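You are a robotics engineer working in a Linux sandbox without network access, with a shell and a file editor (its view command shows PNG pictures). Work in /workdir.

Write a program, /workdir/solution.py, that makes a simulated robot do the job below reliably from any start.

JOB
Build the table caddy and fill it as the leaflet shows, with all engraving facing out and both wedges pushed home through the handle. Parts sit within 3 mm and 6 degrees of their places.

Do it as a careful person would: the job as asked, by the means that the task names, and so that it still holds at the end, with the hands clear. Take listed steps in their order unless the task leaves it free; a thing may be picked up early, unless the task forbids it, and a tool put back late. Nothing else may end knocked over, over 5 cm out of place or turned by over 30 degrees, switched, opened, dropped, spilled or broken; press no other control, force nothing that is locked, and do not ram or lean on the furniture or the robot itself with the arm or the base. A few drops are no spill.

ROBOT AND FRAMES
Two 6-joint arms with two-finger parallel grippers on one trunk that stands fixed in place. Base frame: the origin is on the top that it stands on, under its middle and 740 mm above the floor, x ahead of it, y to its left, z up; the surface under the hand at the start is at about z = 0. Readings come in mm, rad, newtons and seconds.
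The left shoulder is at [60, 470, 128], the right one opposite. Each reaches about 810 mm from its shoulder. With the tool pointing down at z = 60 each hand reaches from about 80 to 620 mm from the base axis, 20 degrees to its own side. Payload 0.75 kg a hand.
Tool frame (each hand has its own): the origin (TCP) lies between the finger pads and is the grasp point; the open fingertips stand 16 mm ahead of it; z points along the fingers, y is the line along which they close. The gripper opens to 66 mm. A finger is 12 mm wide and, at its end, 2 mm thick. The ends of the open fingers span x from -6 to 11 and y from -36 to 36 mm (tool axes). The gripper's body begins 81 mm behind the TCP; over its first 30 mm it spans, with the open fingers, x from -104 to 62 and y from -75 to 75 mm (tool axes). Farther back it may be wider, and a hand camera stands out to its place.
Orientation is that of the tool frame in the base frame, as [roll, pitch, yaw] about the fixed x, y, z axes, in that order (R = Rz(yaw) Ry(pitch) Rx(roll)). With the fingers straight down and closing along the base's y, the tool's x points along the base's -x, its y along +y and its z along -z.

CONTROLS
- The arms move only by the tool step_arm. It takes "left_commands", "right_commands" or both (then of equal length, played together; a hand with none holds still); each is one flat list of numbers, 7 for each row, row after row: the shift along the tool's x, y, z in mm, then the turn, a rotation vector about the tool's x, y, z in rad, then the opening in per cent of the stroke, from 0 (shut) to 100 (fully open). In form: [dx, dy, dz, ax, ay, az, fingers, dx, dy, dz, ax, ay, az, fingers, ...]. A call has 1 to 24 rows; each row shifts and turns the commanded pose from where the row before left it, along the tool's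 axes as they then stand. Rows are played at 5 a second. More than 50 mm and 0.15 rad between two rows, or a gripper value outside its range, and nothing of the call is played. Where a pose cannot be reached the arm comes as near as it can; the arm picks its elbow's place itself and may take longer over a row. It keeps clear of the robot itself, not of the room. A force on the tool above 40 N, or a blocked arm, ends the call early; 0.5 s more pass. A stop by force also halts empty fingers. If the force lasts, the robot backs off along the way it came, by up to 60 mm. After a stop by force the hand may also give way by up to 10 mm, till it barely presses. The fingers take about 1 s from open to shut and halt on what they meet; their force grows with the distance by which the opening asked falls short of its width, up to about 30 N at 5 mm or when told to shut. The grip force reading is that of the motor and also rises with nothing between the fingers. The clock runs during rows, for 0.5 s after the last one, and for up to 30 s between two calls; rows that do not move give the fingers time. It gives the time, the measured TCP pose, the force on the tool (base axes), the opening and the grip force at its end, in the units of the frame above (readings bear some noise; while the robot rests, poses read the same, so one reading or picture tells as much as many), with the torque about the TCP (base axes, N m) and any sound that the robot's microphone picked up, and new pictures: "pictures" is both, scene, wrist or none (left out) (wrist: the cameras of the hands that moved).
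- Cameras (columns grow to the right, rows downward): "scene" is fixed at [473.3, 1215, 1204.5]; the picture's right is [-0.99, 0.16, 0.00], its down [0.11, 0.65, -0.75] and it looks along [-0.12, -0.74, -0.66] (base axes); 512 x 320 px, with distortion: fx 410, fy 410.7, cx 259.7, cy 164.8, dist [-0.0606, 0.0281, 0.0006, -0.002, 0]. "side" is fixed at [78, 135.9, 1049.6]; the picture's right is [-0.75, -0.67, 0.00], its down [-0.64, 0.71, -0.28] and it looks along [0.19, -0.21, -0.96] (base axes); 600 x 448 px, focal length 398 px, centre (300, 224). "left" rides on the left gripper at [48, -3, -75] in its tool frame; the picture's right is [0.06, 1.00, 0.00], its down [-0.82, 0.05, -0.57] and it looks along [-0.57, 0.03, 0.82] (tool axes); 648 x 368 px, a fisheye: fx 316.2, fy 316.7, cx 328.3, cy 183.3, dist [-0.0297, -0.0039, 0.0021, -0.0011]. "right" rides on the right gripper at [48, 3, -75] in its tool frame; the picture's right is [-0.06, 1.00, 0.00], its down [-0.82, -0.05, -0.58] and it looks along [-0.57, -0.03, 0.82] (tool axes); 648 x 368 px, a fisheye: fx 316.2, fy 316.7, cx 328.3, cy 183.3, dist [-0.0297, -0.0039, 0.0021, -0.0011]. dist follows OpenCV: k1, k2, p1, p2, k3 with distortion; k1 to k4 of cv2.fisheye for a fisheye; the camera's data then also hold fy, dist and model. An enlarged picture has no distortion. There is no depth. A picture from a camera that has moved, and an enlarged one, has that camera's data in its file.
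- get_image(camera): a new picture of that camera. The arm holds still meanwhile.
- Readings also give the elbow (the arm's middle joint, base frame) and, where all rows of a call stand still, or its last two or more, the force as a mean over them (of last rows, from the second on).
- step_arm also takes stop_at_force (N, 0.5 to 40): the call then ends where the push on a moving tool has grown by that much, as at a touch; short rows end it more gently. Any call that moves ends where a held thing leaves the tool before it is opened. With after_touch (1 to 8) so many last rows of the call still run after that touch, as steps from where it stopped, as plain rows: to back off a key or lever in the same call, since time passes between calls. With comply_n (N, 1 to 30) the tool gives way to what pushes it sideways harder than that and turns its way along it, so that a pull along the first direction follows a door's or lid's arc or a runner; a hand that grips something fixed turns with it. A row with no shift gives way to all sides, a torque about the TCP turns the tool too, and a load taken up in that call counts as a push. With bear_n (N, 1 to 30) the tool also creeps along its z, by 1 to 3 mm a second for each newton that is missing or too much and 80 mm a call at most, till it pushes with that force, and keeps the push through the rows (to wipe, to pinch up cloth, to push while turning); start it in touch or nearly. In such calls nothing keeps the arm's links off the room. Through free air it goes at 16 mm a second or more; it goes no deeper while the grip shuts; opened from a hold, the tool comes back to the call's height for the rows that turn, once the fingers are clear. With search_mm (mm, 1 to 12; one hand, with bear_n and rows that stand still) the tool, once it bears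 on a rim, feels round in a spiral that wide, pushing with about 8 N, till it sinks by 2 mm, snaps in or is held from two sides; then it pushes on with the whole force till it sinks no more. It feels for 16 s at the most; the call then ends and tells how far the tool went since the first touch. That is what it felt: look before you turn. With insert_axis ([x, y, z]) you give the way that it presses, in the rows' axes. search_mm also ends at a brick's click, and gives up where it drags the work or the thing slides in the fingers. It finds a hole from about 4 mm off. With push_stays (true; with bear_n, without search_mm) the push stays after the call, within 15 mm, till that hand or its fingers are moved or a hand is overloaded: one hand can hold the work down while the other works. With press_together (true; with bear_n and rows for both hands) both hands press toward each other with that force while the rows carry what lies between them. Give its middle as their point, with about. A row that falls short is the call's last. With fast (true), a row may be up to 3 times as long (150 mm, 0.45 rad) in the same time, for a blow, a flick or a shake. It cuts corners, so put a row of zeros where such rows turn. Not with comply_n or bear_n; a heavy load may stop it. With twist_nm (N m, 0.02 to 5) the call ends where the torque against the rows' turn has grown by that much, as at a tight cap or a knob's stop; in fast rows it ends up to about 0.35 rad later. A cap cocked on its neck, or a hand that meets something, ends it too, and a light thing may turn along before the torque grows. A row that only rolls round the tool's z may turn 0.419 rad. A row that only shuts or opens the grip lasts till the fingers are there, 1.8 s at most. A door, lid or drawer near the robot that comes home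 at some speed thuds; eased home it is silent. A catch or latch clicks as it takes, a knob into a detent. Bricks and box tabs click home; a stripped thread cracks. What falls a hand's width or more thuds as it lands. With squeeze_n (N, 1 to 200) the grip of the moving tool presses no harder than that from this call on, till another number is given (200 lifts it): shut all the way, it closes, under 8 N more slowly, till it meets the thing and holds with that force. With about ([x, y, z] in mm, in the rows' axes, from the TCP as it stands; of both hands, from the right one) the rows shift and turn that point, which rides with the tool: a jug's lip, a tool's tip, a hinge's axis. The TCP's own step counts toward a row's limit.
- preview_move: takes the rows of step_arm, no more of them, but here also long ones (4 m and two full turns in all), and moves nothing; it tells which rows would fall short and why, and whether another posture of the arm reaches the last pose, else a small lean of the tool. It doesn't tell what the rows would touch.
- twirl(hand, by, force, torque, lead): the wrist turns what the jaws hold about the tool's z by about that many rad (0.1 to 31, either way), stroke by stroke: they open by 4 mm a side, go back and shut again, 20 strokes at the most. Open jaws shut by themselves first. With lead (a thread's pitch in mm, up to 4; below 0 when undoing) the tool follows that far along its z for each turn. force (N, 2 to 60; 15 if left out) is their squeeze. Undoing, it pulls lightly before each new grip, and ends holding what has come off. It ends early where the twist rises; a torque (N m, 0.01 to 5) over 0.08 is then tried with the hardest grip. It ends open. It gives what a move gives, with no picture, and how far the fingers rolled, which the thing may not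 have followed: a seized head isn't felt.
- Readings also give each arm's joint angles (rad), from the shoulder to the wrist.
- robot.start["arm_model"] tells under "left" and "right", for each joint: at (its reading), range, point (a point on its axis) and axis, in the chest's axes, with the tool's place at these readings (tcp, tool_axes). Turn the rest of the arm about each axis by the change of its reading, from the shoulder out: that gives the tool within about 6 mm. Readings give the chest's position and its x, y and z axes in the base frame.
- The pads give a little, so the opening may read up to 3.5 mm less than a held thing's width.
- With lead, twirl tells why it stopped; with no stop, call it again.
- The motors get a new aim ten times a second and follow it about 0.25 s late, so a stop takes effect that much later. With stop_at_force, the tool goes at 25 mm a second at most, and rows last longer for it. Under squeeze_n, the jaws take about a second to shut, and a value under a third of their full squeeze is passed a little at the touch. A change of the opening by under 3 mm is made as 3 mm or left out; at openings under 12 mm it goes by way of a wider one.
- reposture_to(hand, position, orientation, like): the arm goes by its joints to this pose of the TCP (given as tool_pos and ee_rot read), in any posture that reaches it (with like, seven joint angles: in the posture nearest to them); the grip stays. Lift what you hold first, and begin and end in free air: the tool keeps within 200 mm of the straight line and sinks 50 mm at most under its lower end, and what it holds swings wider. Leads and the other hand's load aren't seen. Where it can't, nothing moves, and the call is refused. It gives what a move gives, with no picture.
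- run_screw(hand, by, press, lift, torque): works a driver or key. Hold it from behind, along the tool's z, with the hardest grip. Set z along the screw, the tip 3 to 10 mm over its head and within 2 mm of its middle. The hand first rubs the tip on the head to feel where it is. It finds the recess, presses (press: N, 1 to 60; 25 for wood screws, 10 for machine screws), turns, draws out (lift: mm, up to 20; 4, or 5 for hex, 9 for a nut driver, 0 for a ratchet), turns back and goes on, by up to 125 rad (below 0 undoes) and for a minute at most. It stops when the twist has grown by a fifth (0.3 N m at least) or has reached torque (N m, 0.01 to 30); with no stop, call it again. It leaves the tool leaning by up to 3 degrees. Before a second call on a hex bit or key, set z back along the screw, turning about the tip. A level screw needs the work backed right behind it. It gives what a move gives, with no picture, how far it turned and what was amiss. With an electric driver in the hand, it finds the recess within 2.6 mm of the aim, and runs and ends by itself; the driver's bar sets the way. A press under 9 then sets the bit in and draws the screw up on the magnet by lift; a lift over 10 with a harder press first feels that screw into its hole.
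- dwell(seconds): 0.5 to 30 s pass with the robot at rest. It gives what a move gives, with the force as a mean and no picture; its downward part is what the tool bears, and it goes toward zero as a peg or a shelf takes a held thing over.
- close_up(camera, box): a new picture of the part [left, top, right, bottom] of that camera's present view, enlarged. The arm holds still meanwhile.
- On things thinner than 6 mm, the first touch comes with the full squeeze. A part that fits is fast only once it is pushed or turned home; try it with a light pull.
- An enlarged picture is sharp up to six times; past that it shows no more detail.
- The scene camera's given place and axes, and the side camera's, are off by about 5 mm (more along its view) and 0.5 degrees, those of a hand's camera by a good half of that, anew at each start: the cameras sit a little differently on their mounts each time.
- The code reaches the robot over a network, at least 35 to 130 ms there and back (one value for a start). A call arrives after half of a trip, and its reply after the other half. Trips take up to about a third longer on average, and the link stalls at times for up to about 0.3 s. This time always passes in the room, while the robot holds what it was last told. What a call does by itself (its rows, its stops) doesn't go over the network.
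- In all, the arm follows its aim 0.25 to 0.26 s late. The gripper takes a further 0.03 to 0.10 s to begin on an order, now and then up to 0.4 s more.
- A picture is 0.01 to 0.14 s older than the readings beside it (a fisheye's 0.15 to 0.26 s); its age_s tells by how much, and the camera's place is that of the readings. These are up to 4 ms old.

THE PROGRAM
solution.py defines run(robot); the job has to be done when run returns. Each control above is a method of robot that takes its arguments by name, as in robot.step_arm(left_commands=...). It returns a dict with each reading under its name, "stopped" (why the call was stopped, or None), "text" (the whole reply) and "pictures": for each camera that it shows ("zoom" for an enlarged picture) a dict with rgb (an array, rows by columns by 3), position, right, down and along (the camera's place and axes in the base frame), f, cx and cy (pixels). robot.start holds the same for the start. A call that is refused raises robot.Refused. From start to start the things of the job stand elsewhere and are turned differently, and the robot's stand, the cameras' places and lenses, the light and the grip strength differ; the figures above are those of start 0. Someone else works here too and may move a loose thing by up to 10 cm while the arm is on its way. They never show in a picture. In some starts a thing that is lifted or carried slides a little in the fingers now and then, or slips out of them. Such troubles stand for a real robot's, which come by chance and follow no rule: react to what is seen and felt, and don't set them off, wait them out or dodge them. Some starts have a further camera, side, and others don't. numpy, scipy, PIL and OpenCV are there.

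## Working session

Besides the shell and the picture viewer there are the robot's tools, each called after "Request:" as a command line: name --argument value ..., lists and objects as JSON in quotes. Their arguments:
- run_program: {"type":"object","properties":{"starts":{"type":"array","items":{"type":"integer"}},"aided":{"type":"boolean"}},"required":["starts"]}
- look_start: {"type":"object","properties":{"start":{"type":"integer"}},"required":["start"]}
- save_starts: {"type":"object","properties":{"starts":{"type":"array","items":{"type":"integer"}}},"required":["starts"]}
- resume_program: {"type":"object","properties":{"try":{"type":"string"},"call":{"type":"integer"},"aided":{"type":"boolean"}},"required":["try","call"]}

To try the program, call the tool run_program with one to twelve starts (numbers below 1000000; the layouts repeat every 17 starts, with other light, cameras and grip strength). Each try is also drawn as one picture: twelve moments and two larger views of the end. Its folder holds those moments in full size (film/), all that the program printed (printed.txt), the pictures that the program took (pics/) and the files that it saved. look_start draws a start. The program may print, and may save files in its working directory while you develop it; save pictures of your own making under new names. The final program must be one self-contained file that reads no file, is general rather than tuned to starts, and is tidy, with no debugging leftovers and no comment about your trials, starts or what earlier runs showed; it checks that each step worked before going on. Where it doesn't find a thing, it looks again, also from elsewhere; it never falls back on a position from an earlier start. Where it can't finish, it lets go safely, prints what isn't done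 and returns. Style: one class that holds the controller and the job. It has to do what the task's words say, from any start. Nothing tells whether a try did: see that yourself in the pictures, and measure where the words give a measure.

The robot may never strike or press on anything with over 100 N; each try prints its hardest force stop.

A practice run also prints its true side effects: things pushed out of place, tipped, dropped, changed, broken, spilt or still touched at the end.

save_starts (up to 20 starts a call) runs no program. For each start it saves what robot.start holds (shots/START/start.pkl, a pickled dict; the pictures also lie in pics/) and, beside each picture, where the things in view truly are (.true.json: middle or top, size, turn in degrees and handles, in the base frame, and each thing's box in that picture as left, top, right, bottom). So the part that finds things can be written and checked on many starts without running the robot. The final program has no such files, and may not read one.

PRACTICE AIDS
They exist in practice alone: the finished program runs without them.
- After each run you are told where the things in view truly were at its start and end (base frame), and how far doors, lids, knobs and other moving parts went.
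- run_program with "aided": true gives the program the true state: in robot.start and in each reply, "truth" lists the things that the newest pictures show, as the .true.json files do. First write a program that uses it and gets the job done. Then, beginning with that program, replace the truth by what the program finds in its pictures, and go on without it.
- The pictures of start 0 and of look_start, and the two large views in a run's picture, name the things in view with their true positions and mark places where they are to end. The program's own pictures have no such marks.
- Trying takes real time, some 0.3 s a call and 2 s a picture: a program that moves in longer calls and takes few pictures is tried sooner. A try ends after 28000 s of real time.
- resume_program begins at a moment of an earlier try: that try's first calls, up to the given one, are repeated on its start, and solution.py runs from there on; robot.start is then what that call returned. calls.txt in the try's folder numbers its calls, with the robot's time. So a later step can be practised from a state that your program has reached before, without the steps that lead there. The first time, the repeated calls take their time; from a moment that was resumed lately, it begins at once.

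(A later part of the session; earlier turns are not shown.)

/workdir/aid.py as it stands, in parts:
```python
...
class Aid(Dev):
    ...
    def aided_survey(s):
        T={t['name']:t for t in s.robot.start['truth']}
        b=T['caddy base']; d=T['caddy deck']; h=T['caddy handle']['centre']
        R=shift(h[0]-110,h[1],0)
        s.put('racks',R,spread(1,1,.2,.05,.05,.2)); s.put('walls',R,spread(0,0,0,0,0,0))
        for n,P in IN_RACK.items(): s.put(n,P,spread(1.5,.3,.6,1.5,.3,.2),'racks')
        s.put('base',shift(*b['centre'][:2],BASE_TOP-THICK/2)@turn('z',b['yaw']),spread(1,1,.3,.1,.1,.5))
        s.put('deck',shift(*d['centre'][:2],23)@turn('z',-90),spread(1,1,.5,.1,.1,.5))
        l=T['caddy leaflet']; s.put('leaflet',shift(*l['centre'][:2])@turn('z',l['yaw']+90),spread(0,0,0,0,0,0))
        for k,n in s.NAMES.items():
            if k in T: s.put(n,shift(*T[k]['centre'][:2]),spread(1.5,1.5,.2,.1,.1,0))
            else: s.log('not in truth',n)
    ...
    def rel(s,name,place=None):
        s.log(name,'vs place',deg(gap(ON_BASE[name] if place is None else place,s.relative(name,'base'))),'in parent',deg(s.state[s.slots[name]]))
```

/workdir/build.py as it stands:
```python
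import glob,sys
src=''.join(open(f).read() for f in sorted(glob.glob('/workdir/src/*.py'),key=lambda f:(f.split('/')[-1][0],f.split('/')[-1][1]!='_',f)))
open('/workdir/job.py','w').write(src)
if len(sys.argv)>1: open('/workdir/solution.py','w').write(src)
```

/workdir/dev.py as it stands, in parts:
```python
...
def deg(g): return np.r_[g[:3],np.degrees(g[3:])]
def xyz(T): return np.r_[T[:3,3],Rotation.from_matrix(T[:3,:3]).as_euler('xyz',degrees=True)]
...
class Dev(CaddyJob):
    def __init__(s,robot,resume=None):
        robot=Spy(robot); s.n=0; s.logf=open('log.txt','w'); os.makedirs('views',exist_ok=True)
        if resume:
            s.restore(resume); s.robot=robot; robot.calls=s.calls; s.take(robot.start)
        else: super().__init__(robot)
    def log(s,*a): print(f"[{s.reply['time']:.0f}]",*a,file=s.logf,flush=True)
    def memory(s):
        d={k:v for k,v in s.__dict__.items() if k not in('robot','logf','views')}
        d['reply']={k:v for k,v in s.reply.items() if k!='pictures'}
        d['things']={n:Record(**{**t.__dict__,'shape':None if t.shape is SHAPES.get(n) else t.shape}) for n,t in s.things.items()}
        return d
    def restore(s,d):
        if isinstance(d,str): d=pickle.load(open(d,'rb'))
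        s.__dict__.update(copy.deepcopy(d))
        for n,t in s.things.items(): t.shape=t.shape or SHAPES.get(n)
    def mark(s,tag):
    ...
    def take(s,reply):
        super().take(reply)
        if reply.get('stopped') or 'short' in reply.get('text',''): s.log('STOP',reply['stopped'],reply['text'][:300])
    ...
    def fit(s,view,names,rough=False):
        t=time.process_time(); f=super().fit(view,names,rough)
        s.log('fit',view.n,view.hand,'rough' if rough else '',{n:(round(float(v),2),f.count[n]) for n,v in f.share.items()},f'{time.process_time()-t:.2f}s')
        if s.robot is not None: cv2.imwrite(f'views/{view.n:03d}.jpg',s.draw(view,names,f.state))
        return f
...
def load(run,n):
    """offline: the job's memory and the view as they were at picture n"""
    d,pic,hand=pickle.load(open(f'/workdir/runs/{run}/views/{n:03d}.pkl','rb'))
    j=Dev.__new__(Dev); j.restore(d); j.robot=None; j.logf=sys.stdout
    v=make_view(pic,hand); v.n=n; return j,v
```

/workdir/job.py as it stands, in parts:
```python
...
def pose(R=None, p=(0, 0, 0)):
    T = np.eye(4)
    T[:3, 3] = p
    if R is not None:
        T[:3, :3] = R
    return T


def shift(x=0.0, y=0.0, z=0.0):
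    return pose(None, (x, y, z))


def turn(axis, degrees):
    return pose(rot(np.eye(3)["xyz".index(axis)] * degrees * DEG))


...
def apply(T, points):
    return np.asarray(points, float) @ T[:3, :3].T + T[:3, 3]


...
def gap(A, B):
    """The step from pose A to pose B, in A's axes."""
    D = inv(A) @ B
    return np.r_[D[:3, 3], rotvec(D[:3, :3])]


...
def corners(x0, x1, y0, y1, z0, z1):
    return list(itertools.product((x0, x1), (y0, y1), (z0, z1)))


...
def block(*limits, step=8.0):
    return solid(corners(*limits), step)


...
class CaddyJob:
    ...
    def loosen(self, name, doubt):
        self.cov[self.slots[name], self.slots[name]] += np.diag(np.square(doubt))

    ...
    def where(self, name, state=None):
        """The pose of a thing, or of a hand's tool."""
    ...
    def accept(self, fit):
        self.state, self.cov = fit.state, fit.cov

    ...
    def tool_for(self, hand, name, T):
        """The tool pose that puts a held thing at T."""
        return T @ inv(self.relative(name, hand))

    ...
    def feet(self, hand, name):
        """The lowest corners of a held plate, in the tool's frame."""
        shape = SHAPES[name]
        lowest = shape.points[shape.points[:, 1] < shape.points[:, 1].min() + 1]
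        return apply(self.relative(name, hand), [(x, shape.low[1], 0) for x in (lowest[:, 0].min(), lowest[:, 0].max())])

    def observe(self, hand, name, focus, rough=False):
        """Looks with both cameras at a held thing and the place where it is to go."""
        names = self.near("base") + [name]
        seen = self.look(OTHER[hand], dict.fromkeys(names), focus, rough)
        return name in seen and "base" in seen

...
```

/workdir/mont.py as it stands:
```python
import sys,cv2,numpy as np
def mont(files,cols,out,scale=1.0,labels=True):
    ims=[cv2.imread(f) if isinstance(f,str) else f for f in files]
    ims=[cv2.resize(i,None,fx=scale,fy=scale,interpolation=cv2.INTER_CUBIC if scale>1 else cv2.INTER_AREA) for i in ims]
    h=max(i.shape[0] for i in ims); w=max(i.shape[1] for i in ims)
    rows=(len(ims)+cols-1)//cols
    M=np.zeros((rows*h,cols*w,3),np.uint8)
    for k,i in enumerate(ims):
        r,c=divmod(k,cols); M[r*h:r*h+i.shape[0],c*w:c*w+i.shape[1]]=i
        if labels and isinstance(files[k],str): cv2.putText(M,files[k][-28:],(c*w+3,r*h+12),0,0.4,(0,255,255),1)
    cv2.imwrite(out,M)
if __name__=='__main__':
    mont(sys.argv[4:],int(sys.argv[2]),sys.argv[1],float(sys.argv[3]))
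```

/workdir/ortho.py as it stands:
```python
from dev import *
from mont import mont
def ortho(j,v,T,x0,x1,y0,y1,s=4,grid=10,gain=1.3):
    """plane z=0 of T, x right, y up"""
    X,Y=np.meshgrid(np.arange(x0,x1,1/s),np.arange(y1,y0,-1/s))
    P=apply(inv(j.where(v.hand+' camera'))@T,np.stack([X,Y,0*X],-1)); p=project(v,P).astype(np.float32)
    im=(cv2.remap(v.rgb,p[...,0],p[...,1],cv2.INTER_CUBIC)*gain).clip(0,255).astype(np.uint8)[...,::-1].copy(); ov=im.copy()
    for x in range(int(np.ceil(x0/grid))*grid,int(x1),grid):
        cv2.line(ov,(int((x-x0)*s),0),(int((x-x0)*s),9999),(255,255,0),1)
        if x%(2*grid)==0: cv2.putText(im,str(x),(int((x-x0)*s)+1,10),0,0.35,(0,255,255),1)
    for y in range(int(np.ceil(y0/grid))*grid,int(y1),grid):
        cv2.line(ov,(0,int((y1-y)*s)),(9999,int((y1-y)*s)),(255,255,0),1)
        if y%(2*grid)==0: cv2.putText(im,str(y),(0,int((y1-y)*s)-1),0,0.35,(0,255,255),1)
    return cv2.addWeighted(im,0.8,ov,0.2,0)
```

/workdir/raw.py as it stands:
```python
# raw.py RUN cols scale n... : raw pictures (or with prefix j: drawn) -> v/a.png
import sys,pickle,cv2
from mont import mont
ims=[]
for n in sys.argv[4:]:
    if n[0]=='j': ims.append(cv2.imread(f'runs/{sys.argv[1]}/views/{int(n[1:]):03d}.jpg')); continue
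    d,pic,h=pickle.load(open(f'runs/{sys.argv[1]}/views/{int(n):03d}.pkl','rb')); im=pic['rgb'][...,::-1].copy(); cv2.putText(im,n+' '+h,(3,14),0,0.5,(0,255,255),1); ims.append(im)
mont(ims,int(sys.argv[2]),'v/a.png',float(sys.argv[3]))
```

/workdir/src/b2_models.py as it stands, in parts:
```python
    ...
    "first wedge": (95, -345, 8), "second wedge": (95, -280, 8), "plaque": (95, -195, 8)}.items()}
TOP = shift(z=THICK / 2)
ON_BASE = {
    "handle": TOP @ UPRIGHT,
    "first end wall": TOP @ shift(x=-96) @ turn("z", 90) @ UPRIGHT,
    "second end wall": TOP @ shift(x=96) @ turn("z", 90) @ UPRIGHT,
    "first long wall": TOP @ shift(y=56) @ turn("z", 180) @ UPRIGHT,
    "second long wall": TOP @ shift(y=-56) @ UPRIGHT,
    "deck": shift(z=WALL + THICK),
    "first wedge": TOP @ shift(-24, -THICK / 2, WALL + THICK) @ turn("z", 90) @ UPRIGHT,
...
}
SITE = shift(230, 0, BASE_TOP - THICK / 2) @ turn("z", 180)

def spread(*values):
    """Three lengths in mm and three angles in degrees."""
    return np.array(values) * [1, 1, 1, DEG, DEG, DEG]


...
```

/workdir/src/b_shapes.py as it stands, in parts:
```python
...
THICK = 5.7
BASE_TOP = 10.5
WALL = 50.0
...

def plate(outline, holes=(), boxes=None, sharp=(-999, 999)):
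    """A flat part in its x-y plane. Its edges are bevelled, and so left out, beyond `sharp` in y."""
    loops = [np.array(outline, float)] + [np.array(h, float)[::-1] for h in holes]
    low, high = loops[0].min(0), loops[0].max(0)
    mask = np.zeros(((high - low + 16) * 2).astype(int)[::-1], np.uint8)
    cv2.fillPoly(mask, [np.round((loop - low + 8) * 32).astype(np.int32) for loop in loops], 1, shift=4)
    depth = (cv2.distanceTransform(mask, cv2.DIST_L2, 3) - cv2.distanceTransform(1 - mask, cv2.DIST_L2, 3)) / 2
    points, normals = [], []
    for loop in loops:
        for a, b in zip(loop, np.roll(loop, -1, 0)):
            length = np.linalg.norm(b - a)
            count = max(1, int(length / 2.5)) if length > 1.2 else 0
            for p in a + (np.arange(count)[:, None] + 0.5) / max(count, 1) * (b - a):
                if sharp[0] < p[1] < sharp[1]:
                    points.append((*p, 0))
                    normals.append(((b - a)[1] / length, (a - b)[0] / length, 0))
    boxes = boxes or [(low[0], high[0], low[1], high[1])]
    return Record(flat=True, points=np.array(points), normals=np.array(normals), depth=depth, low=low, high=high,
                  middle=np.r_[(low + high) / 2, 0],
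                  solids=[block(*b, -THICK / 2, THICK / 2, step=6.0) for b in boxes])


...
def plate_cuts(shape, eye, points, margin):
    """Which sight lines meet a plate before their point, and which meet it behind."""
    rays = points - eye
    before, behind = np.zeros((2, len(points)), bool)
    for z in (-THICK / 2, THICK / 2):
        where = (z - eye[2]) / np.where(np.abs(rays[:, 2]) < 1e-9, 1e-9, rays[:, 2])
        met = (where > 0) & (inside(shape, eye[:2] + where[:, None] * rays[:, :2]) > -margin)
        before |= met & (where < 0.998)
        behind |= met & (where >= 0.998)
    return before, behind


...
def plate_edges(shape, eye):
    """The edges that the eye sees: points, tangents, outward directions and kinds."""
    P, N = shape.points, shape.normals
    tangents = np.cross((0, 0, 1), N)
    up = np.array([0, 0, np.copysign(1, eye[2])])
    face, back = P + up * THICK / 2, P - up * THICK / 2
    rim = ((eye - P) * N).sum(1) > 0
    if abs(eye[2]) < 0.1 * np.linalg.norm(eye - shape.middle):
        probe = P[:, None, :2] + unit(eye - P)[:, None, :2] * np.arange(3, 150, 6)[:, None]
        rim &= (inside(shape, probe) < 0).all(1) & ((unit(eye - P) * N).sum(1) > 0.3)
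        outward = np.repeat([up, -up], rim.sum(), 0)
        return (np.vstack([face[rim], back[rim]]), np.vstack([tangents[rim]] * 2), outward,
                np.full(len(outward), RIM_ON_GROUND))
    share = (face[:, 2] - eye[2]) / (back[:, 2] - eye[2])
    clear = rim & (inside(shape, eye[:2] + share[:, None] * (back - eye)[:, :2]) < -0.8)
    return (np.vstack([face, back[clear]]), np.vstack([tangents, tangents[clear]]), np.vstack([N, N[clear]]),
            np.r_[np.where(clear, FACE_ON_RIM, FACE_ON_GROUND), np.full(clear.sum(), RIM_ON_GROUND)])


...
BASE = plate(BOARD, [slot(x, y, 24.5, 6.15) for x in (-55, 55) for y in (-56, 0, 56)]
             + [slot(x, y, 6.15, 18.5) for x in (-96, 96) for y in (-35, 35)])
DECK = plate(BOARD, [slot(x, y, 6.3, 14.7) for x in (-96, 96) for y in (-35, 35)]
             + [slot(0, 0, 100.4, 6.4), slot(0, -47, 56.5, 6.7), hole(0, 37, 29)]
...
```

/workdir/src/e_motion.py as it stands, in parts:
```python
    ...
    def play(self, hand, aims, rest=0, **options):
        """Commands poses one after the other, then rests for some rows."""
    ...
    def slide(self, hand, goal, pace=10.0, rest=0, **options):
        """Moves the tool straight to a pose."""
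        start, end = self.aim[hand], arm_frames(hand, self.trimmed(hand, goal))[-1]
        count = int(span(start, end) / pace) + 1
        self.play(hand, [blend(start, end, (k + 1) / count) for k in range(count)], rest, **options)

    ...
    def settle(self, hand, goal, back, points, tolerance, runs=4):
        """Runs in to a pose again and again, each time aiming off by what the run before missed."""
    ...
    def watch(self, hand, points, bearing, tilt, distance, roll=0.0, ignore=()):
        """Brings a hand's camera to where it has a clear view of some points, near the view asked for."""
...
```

```bash
cd /workdir; cat runs/016_start14/log.txt | cut -c1-230; ls runs/016_start14/views | grep jpg | tr '\n' ' '
```

```text
[95] handle grasp [  0. 121.  -0.  90.   0.   0.] goal [ 234.14    4.14   10.4    90.03    0.04 -177.97]
[104] fit 14 left  {'second long wall': (0.99, 133)} 0.05s
[109]    run left err [3.47 2.48 1.93] [ 0.38 -0.51 -0.33] q [ 0.24  0.14 -0.57  0.57  0.17  0.51] F [0.9, 0.8, 2.1]
[109]       miss 4.47
[111]    run left err [0.61 0.23 0.81] [-0.27  0.04  0.48] q [ 0.17 -0.   -0.15 -0.25  0.06 -0.28] F [1.0, 0.2, 1.1]
[111]       miss 0.63
[115] opening 4.8 33.1 [ 0.32  0.07  0.88  0.09  0.02 -0.31]
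[127] fit 15 right rough {'handle': (0.83, 190), 'base': (0.87, 398)} 0.24s
[127] handle vs place [-5.35 24.68  3.04 -1.36 -0.34 -0.53] in parent [-1.09 -0.08  0.07 -0.73 -0.34  0.12]
[127] fit 16 left  {'base': (0.93, 54)} 0.04s
[127] handle vs place [-5.07 24.43  3.28 -1.41 -0.34 -0.59] in parent [-1.   -0.17  0.19 -0.73 -0.31  0.15]
[130]    run left err [ 5.81  1.68 -2.6 ] [ 0.65 -0.87 -0.33] q [ 0.28  0.39 -0.14  1.04  0.04  0.53] F [1.2, -0.2, 0.9]
[130]       miss 8.52
[132]    run left err [ 0.24  0.42 -0.85] [0.09 0.03 0.16] q [ 0.04  0.02  0.13  0.   -0.05 -0.12] F [0.9, -0.8, 2.3]
[132]       miss 0.83
[135]    run left err [-0.25 -0.17  0.4 ] [-0.19 -0.14  0.04] q [-0.06 -0.17  0.21  0.07 -0.27 -0.11] F [0.7, -0.7, 1.4]
[135]       miss 0.64
[137]    run left err [ 0.24 -0.07  0.22] [-0.14 -0.02  0.15] q [ 0.03 -0.08  0.09 -0.02 -0.15 -0.12] F [0.4, -1.0, 2.1]
[137]       miss 0.63
[137] fit 17 right  {'handle': (0.85, 200), 'base': (0.86, 359)} 0.07s
[137]       miss 0.39
[137] handle vs place [-0.26 11.15  0.15  0.02  0.13  0.  ] in parent [-0.99 -0.2   0.33 -0.82 -0.34  0.15]
[140]    run left err [-0.07 -3.5  -3.83] [-0.98 -0.18  0.02] q [-0.08  0.04  0.69 -0.18 -1.71 -0.08] F [0.4, -3.9, 12.1]
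[140] handle vs place [-0.11  7.22 -5.58  0.99  0.02 -0.14] in parent [-0.99 -0.2   0.33 -0.82 -0.34  0.15]
[140] fit 18 right  {'handle': (0.77, 206), 'base': (0.85, 334)} 0.06s
[140] handle vs place [-0.8   7.4  -4.15  1.37  0.38 -0.74] in parent [-1.41  0.08  0.56 -0.38  0.   -0.45]
[145] fit 19 right rough {'handle': (0.16, 209), 'base': (0.85, 335)} 0.27s
[145] fit 19 right rough {'base': (0.85, 335)} 0.11s
[145] handle vs place [ 0. -0. -0.  0. -0.  0.] in parent [0. 0. 0. 0. 0. 0.]
[145] MARK handle call 66
[145] second end wall grasp [ 15.47  51.04  -0.    90.     0.   -20.  ] goal [138.06  -0.11  10.25  90.09  -0.11 -87.94]
[153] fit 20 left  {'first end wall': (0.71, 26), 'second end wall': (0.28, 79), 'first long wall': (1.0, 72)} 0.06s
[153] fit 20 left  {'first end wall': (0.71, 26), 'first long wall': (1.0, 72)} 0.05s
[158]    run left err [ 3.39 -1.08  0.13] [-0.01 -0.65 -0.49] q [-0.01  0.2  -0.31  0.66 -0.31  0.13] F [0.6, -0.8, 1.7]
[158]       miss 3.74
[160]    run left err [-0.15  0.09  0.99] [0.07 0.   0.13] q [-0.01 -0.05 -0.11 -0.01  0.26 -0.09] F [0.5, -1.2, 1.9]
[160]       miss 0.47
[163] opening 4.4 32.6 [-0.18 -0.34  0.26 -0.22  0.07 -0.43]
[170] fit 21 right rough {'handle': (0.31, 38), 'second end wall': (1.0, 62), 'base': (0.83, 123)} 0.24s
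[170] fit 21 right rough {'second end wall': (1.0, 63), 'base': (0.83, 123)} 0.12s
[170] second end wall vs place [-1.08 23.6  -5.36  0.87 -0.44 -0.11] in parent [ 0.06 -0.34  0.02 -0.06 -0.06  0.43]
[170] fit 22 left  {'second end wall': (1.0, 38), 'base': (0.94, 32)} 0.04s
[170] second end wall vs place [-0.63 23.36 -5.16  0.87 -0.46 -0.19] in parent [ 0.35  0.01 -0.1  -0.15 -0.05  0.44]
[174]    run left err [ 9.21  2.23 -2.5 ] [ 0.29 -0.98 -0.04] q [ 0.62 -0.04  0.61  1.21 -0.47  0.55] F [-0.8, 6.6, 3.3]
[174]       miss 10.56
[176]    run left err [-0.77 -0.39 -3.48] [ 0.18  0.04 -0.04] q [-0.08  0.38 -0.01 -0.03 -0.19 -0.05] F [-0.6, 4.6, 0.3]
[176]       miss 1.19
[178]    run left err [-0.75 -0.95  0.59] [ 0.01 -0.23 -0.14] q [-0.18  0.22 -0.52  0.21  0.28 -0.05] F [0.8, -0.5, 1.4]
[178]       miss 1.11
[181]    run left err [-0.28  0.21 -0.54] [0.29 0.37 0.23] q [ 0.11  0.31 -0.41 -0.35  0.44 -0.08] F [0.1, -3.2, 3.8]
[181]       miss 1.02
[181] fit 23 right  {'handle': (0.41, 33), 'second end wall': (0.99, 54), 'base': (0.84, 111)} 0.06s
[181] fit 23 right  {'second end wall': (0.99, 54), 'base': (0.84, 111)} 0.05s
[181]       miss 1.23
[183]    run left err [0.96 0.21 0.93] [-0.18 -0.1   0.06] q [ 0.08 -0.25  0.25  0.08 -0.2   0.  ] F [1.6, -5.1, 5.1]
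[183]       miss 1.1
[185]    run left err [-0.91  0.08 -0.16] [ 0.11 -0.21 -0.04] q [-0.17  0.02  0.02  0.17  0.05 -0.15] F [0.2, -0.1, 1.3]
[185]       miss 0.73
[188]    run left err [-0.9  -0.32  0.24] [-0.07  0.01 -0.13] q [-0.11 -0.03 -0.01 -0.01 -0.03  0.03] F [1.5, -1.2, 5.5]
[188]       miss 1.05
[190]    run left err [0.99 0.1  0.73] [ 0.04 -0.1  -0.17] q [ 0.05  0.01 -0.16  0.18  0.16  0.22] F [1.0, -3.0, 5.4]
[190]       miss 1.27
[190] fit 24 right  {'handle': (0.35, 34), 'second end wall': (1.0, 59), 'base': (0.83, 111)} 0.06s
[190] fit 24 right  {'second end wall': (1.0, 59), 'base': (0.83, 111)} 0.05s
[190]       miss 1.2
[192]    run left err [ 1.35 -0.41 -1.16] [-0.18 -0.01  0.19] q [ 0.16  0.04  0.1  -0.03 -0.32 -0.04] F [1.6, -8.4, 6.6]
[192]       miss 1.57
[195]    run left err [-2.44  1.04 -1.03] [ 0.11  0.15 -0.1 ] q [-0.2  -0.27  0.73 -0.17 -0.33 -0.11] F [0.5, -1.2, 2.5]
[195]       miss 2.89
[197]    run left err [ 0.28 -0.24  0.78] [ 0.33  0.05 -0.1 ] q [ 0.01  0.43 -0.87  0.05  0.78  0.16] F [0.1, 0.6, 2.2]
[197]       miss 0.38
[197] fit 25 right  {'handle': (0.39, 34), 'second end wall': (1.0, 57), 'base': (0.83, 111)} 0.06s
[197] fit 25 right  {'second end wall': (1.0, 57), 'base': (0.83, 111)} 0.04s
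[197]       miss 0.59
[197] second end wall vs place [ 0.   11.66 -0.51  0.05 -0.11 -0.42] in parent [ 0.33 -0.01  0.   -0.32 -0.06  0.64]
[200]    run left err [ 0.88  0.2  -1.91] [-0.37 -0.1   0.09] q [ 0.09 -0.36  0.96  0.04 -0.97 -0.05] F [1.2, -3.3, 16.0]
[200] second end wall vs place [ 0.18  8.99 -0.96  0.09  0.09  0.37] in parent [ 0.33 -0.01  0.   -0.32 -0.06  0.64]
[200] fit 26 right  {'handle': (0.43, 32), 'second end wall': (1.0, 59), 'base': (0.83, 102)} 0.07s
[200] fit 26 right  {'second end wall': (1.0, 59), 'base': (0.83, 102)} 0.05s
[200] second end wall vs place [-0.04  8.99 -1.13  0.37  0.01 -0.28] in parent [ 0.21 -0.02 -0.03 -0.06 -0.07 -0.  ]
[205] fit 27 right rough {'second end wall': (0.98, 59), 'base': (0.83, 99)} 0.21s
[205] second end wall vs place [-0.01  0.07  0.04  0.27 -0.03 -0.  ] in parent [-0.01  0.07  0.03  0.27 -0.03 -0.  ]
[205] MARK second_end_wall call 98
[205] first end wall grasp [ -15.47   51.04   -0.    -90.      0.   -160.  ] goal [329.74   7.09  10.58  90.1   -0.11 -87.92]
[205] Traceback (most recent call last):
  File "solution.py", line 7, in run
    try: body(j)
         ~~~~^^^
  File "solution.py", line 36, in body
    plate(j,'first end wall',14,(50,50,240))
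    ~~~~~^^^^^^^^^^^^^^^^^^^^^^^^^^^^^^^^^^^
  File "solution.py", line 14, in plate
    j.close_on(h,name,g,24,overlap+4)
    ~~~~~~~~~~^^^^^^^^^^^^^^^^^^^^^^^
  File "/workdir/job.py", line 967, in close_on
    self.travel(hand, self.where(name) @ grasp @ shift(z=-clear - 25), 3)
    ~~~~~~~~~~~^^^^^^^^^^^^^^^^^^^^^^^^^^^^^^^^^^^^^^^^^^^^^^^^^^^^^^^^^^
  File "/workdir/job.py", line 861, in travel
    raise RuntimeError(f"no free way for the {hand} arm")
RuntimeError: no free way for the left arm

014.jpg 015.jpg 016.jpg 017.jpg 018.jpg 019.jpg 020.jpg 021.jpg 022.jpg 023.jpg 024.jpg 025.jpg 026.jpg 027.jpg 
```

View /workdir/runs/016_start14/film.png

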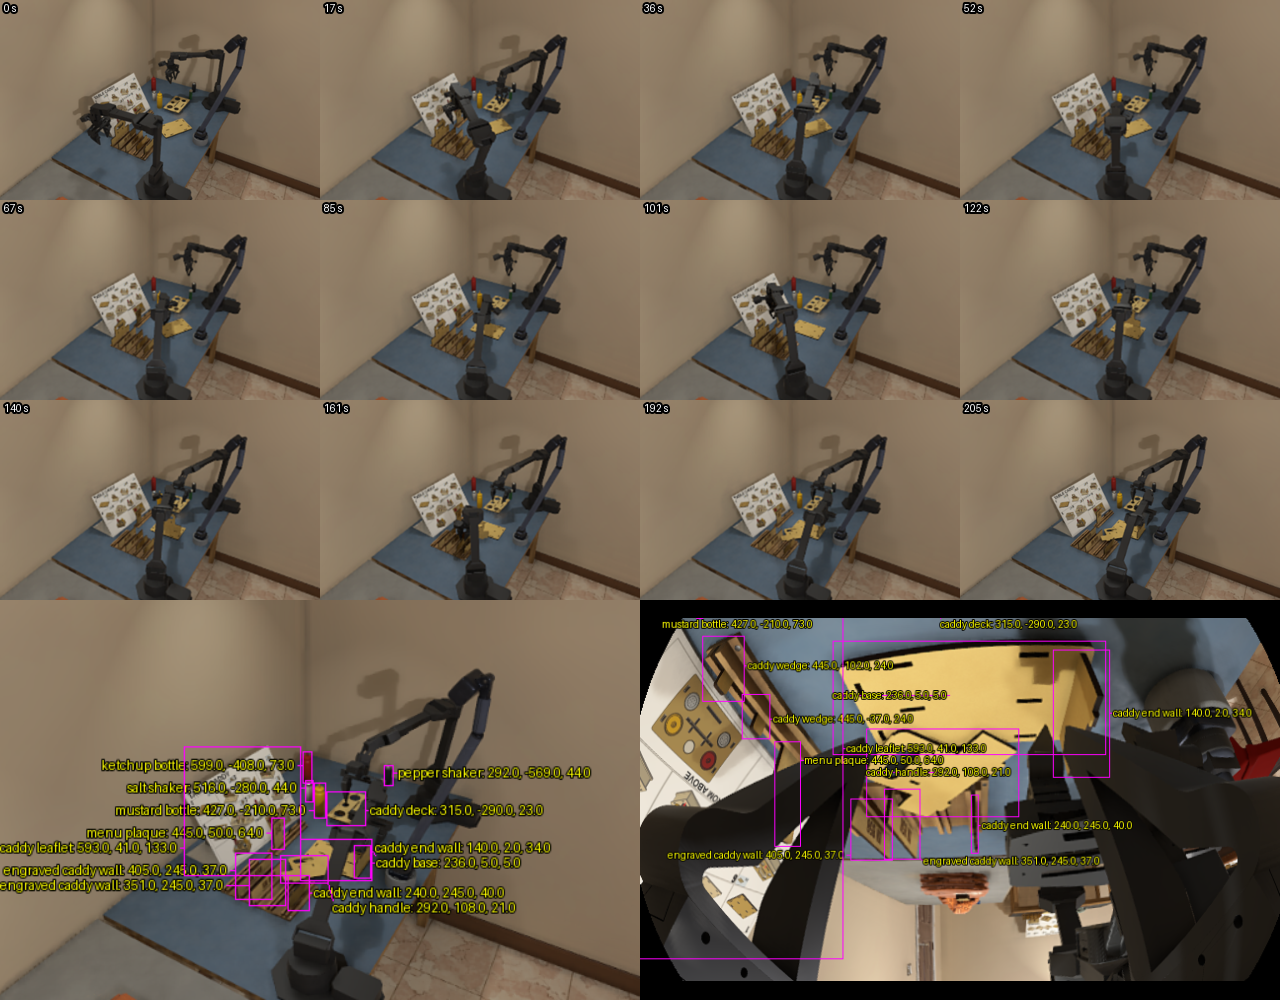

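```bash
cd /workdir; python3 raw.py 016_start14 3 0.8 j14 j17 j18 j16 j25 j26
```

```text
(no output)
```

View /workdir/v/a.png

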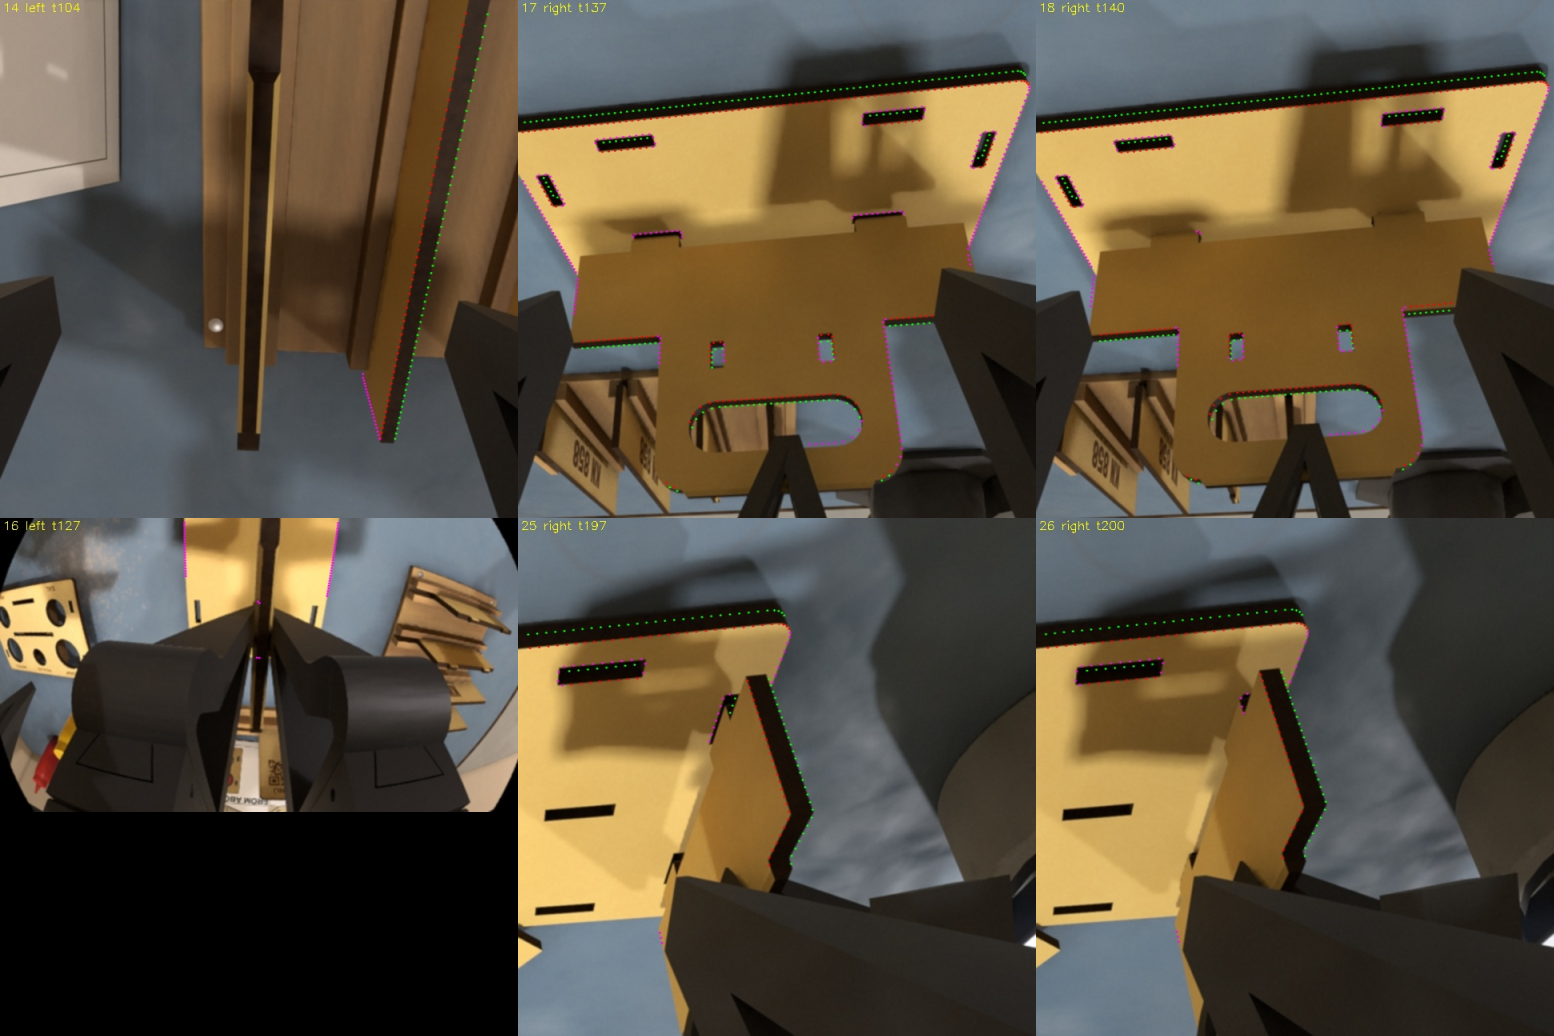

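```bash
cd /workdir; cat runs/016_start14/calls.txt | sed -n 50,66p | cut -c1-120; cat > t.py <<'E'
from ortho import *
j,v=load('016_start14',17); f=j.fit(v,['base','handle']); j.accept(f)
B=j.where('base')
a=ortho(j,v,B@shift(0,66,THICK/2)@turn('z',180)@UPRIGHT,60,120,-16,6,12,2,3)
b=ortho(j,v,j.where('handle')@shift(z=-THICK/2),-75,-15,-14,8,12,2,2)
j,v=load('016_start14',25); f=j.fit(v,['base','second end wall']); j.accept(f)
B=j.where('base')
c=ortho(j,v,B@shift(0,66,THICK/2)@turn('z',180)@UPRIGHT,-115,-55,-16,6,12,2,3)
mont([a,b,c],2,'v/a.png')
E
python3 t.py
```

```text
50 116.3 s step_arm
51 121.8 s step_arm
52 123.2 s step_arm
53 127.3 s step_arm
54 127.5 s close_up
55 127.9 s get_image
56 130.2 s step_arm
57 132.4 s step_arm
58 134.7 s step_arm
59 136.9 s step_arm
60 137.0 s close_up
61 139.8 s step_arm
62 139.9 s close_up
63 141.9 s step_arm
64 143.8 s step_arm
65 145.3 s step_arm
66 145.4 s close_up
[137] fit 17 right  {'base': (0.86, 359), 'handle': (0.85, 200)} 0.07s
[197] fit 25 right  {'base': (0.83, 111), 'second end wall': (1.0, 57)} 0.05s
```

View /workdir/v/a.png

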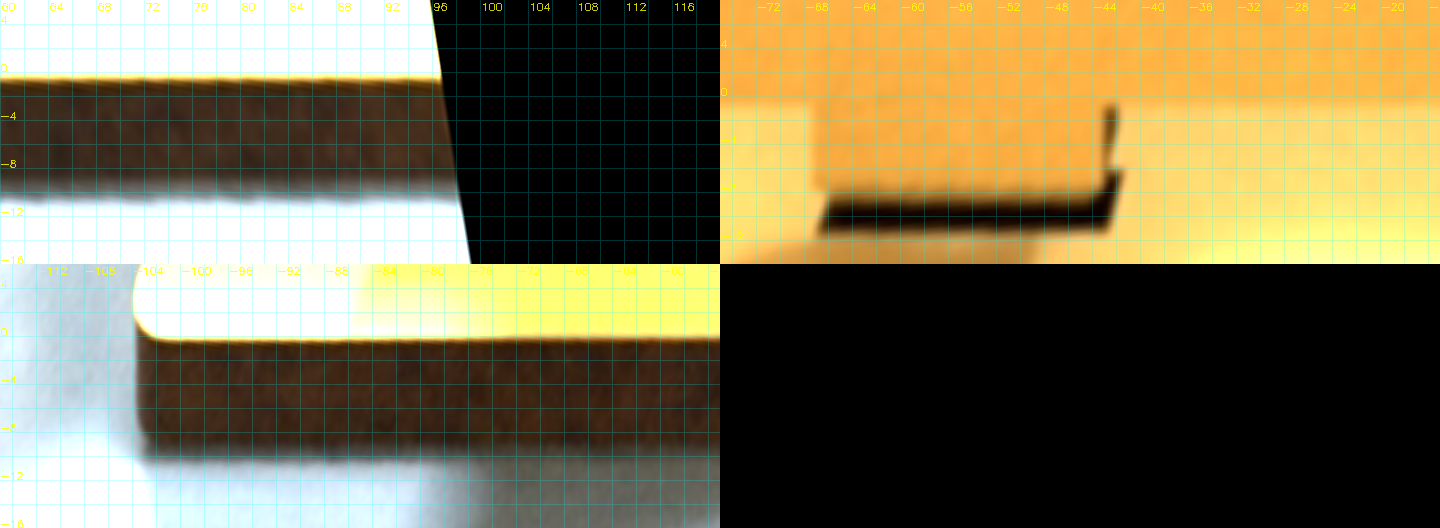

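```bash
cd /workdir; python3 - <<'E'
p='/workdir/src/b_shapes.py'
s=open(p).read()
s=s.replace("BASE_TOP = 10.5","BASE_THICK, BASE_TOP = 9.0, 10.5")
s=s.replace("def plate(outline, holes=(), boxes=None, sharp=(-999, 999)):","def plate(outline, holes=(), boxes=None, sharp=(-999, 999), thick=THICK):")
s=s.replace("middle=np.r_[(low + high) / 2, 0],\n                  solids=[block(*b, -THICK / 2, THICK / 2, step=6.0) for b in boxes])","thick=thick, middle=np.r_[(low + high) / 2, 0],\n                  solids=[block(*b, -thick / 2, thick / 2, step=6.0) for b in boxes])")
s=s.replace("for z in (-THICK / 2, THICK / 2):","for z in (-shape.thick / 2, shape.thick / 2):")
s=s.replace("P + up * THICK / 2, P - up * THICK / 2","P + up * shape.thick / 2, P - up * shape.thick / 2")
s=s.replace("for x in (-96, 96) for y in (-35, 35)])\nDECK","for x in (-96, 96) for y in (-35, 35)], thick=BASE_THICK)\nDECK")
open(p,'w').write(s)
p='/workdir/src/b2_models.py'
s=open(p).read()
s=s.replace("TOP = shift(z=THICK / 2)","TOP = shift(z=BASE_THICK / 2)").replace('"deck": shift(z=WALL + THICK),','"deck": TOP @ shift(z=WALL + THICK / 2),').replace("BASE_TOP - THICK / 2","BASE_TOP - BASE_THICK / 2")
open(p,'w').write(s)
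p='/workdir/dev.py'
s=open(p).read()
s=s.replace("        if isinstance(d,str): d=pickle.load(open(d,'rb'))\n","        if isinstance(d,str): d=pickle.load(open(d,'rb'))\n        if isinstance(d,tuple): d=d[0]\n")
s=s.replace("robot.calls=s.calls;","robot.calls=getattr(s,'calls',0);").replace("    def memory(s):\n","    def memory(s):\n        if s.robot is not None: s.calls=s.robot.calls\n")
open(p,'w').write(s)
E
sed -i 's/BASE_TOP-THICK/BASE_TOP-BASE_THICK/' aid.py; python3 build.py
cat > solution.py <<'E'
import sys
sys.path.insert(0,'/workdir')
from aid import *
def run(robot):
    j=Aid(robot,'/workdir/runs/016_start14/views/017.pkl')
    try: body(j)
    except Exception: j.log(traceback.format_exc())
def body(j):
    j.things['base'].pose=j.things['base'].pose@shift(z=-1.65)
    h,name='left','handle'; place=ON_BASE[name]
    focus=apply(j.where('base')@place,corners(-93,93,-8,45,-10,10))
    for view in ((60,45,280),(120,45,280),(90,35,280)):
        j.log('watch',j.watch('right',focus,*view,ignore=[name,'base']),xyz(j.where('right')))
        j.observe(h,name,focus); j.rel(name,place)
    back=np.array([0,0,18.])
    for off in ((0,0),(0,2.5),(0,-2.5),(2.5,0),(-2,2),(0,0)):
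        j.log('OFFSET',off)
        goal=j.tool_for(h,name,shift(*off,11)@j.where('base')@place)
        j.settle(h,goal,back,j.feet(h,name),0.6,3); j.rel(name,place)
        j.slide(h,shift(z=-4)@goal,1.5,1); j.rel(name,place)
        r=j.robot.step_arm(left_commands=[0]*7*2,bear_n=8,search_mm=5); j.take(r); j.log(r['stopped'],r['text'][:400].split('left_tool_pos')[0],r['text'][-300:])
        j.loosen('base',spread(1,1,.02,.02,.02,.5)); j.loosen(name,spread(.3,.5,.1,.2,.2,.5))
        j.observe(h,name,focus); j.rel(name,place); j.log('base',xyz(j.where('base')),'aim-read',deg(gap(j.read[h],j.aim[h])))
        j.aim[h]=j.read[h]
        j.play(h,[shift(z=8)@j.aim[h],shift(z=20)@j.aim[h]],2); j.log('aim-read after lift',deg(gap(j.read[h],j.aim[h])))
        j.loosen('base',spread(1,1,.02,.02,.02,.5)); j.observe(h,name,focus); j.rel(name,place)
E
```

```text
(no output)
```

Request:
resume_program --try "016_start14" --call 60 --aided true

```text
start 14: the program ran to its end; ended at 303 s after 52 calls; force stops 0; side effects: tc handle is still touched; picture: runs/017_start14/film.png
truly, at the start (base frame, mm): caddy base middle [205.0, -32.0, 5.0], turned -122.0 degrees; caddy end wall middle [240.0, 245.0, 40.0], turned -90.0 degrees; engraved caddy wall middle [350.0, 245.0, 37.0], turned -90.0 degrees; caddy end wall middle [295.0, 245.0, 40.0], turned -90.0 degrees; engraved caddy wall middle [405.0, 245.0, 37.0], turned -90.0 degrees; caddy handle middle [460.0, 245.0, 75.0], turned -90.0 degrees; ketchup bottle middle [599.0, -408.0, 73.0], turned -123.0 degrees; mustard bottle middle [427.0, -210.0, 73.0], turned 170.0 degrees; salt shaker middle [516.0, -280.0, 44.0], turned -1.0 degrees; pepper shaker middle [292.0, -569.0, 44.0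], turned 107.0 degrees; toothpick dispenser middle [267.0, -444.0, 44.0], turned -74.0 degrees; caddy deck middle [315.0, -290.0, 23.0], turned -90.0 degrees; caddy wedge middle [445.0, -37.0, 24.0], turned -90.0 degrees; caddy wedge middle [445.0, -102.0, 24.0], turned -90.0 degrees; menu plaque middle [445.0, 50.0, 64.0], turned -90.0 degrees; caddy leaflet middle [593.0, 41.0, 133.0], turned -95.0 degrees
truly, at the end (base frame, mm): caddy base middle [227.0, 9.0, 5.0], turned -177.0 degrees; caddy end wall middle [240.0, 245.0, 40.0], turned -90.0 degrees; engraved caddy wall middle [350.0, 245.0, 37.0], turned -90.0 degrees; caddy end wall middle [295.0, 245.0, 40.0], turned -90.0 degrees; engraved caddy wall middle [405.0, 245.0, 37.0], turned -90.0 degrees; caddy handle middle [215.0, 13.0, 86.0], turned -177.0 degrees; ketchup bottle middle [599.0, -408.0, 73.0], turned -123.0 degrees; mustard bottle middle [427.0, -210.0, 73.0], turned 170.0 degrees; salt shaker middle [516.0, -280.0, 44.0], turned -1.0 degrees; pepper shaker middle [292.0, -569.0, 44.0], turned 107.0 degrees; toothpick dispenser middle [267.0, -444.0, 44.0], turned -74.0 degrees; caddy deck middle [315.0, -290.0, 23.0], turned -90.0 degrees; caddy wedge middle [445.0, -37.0, 24.0], turned -90.0 degrees; caddy wedge middle [445.0, -102.0, 24.0], turned -90.0 degrees; menu plaque middle [445.0, 50.0, 64.0], turned -90.0 degrees; caddy leaflet middle [593.0, 41.0, 133.0], turned -95.0 degrees
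```

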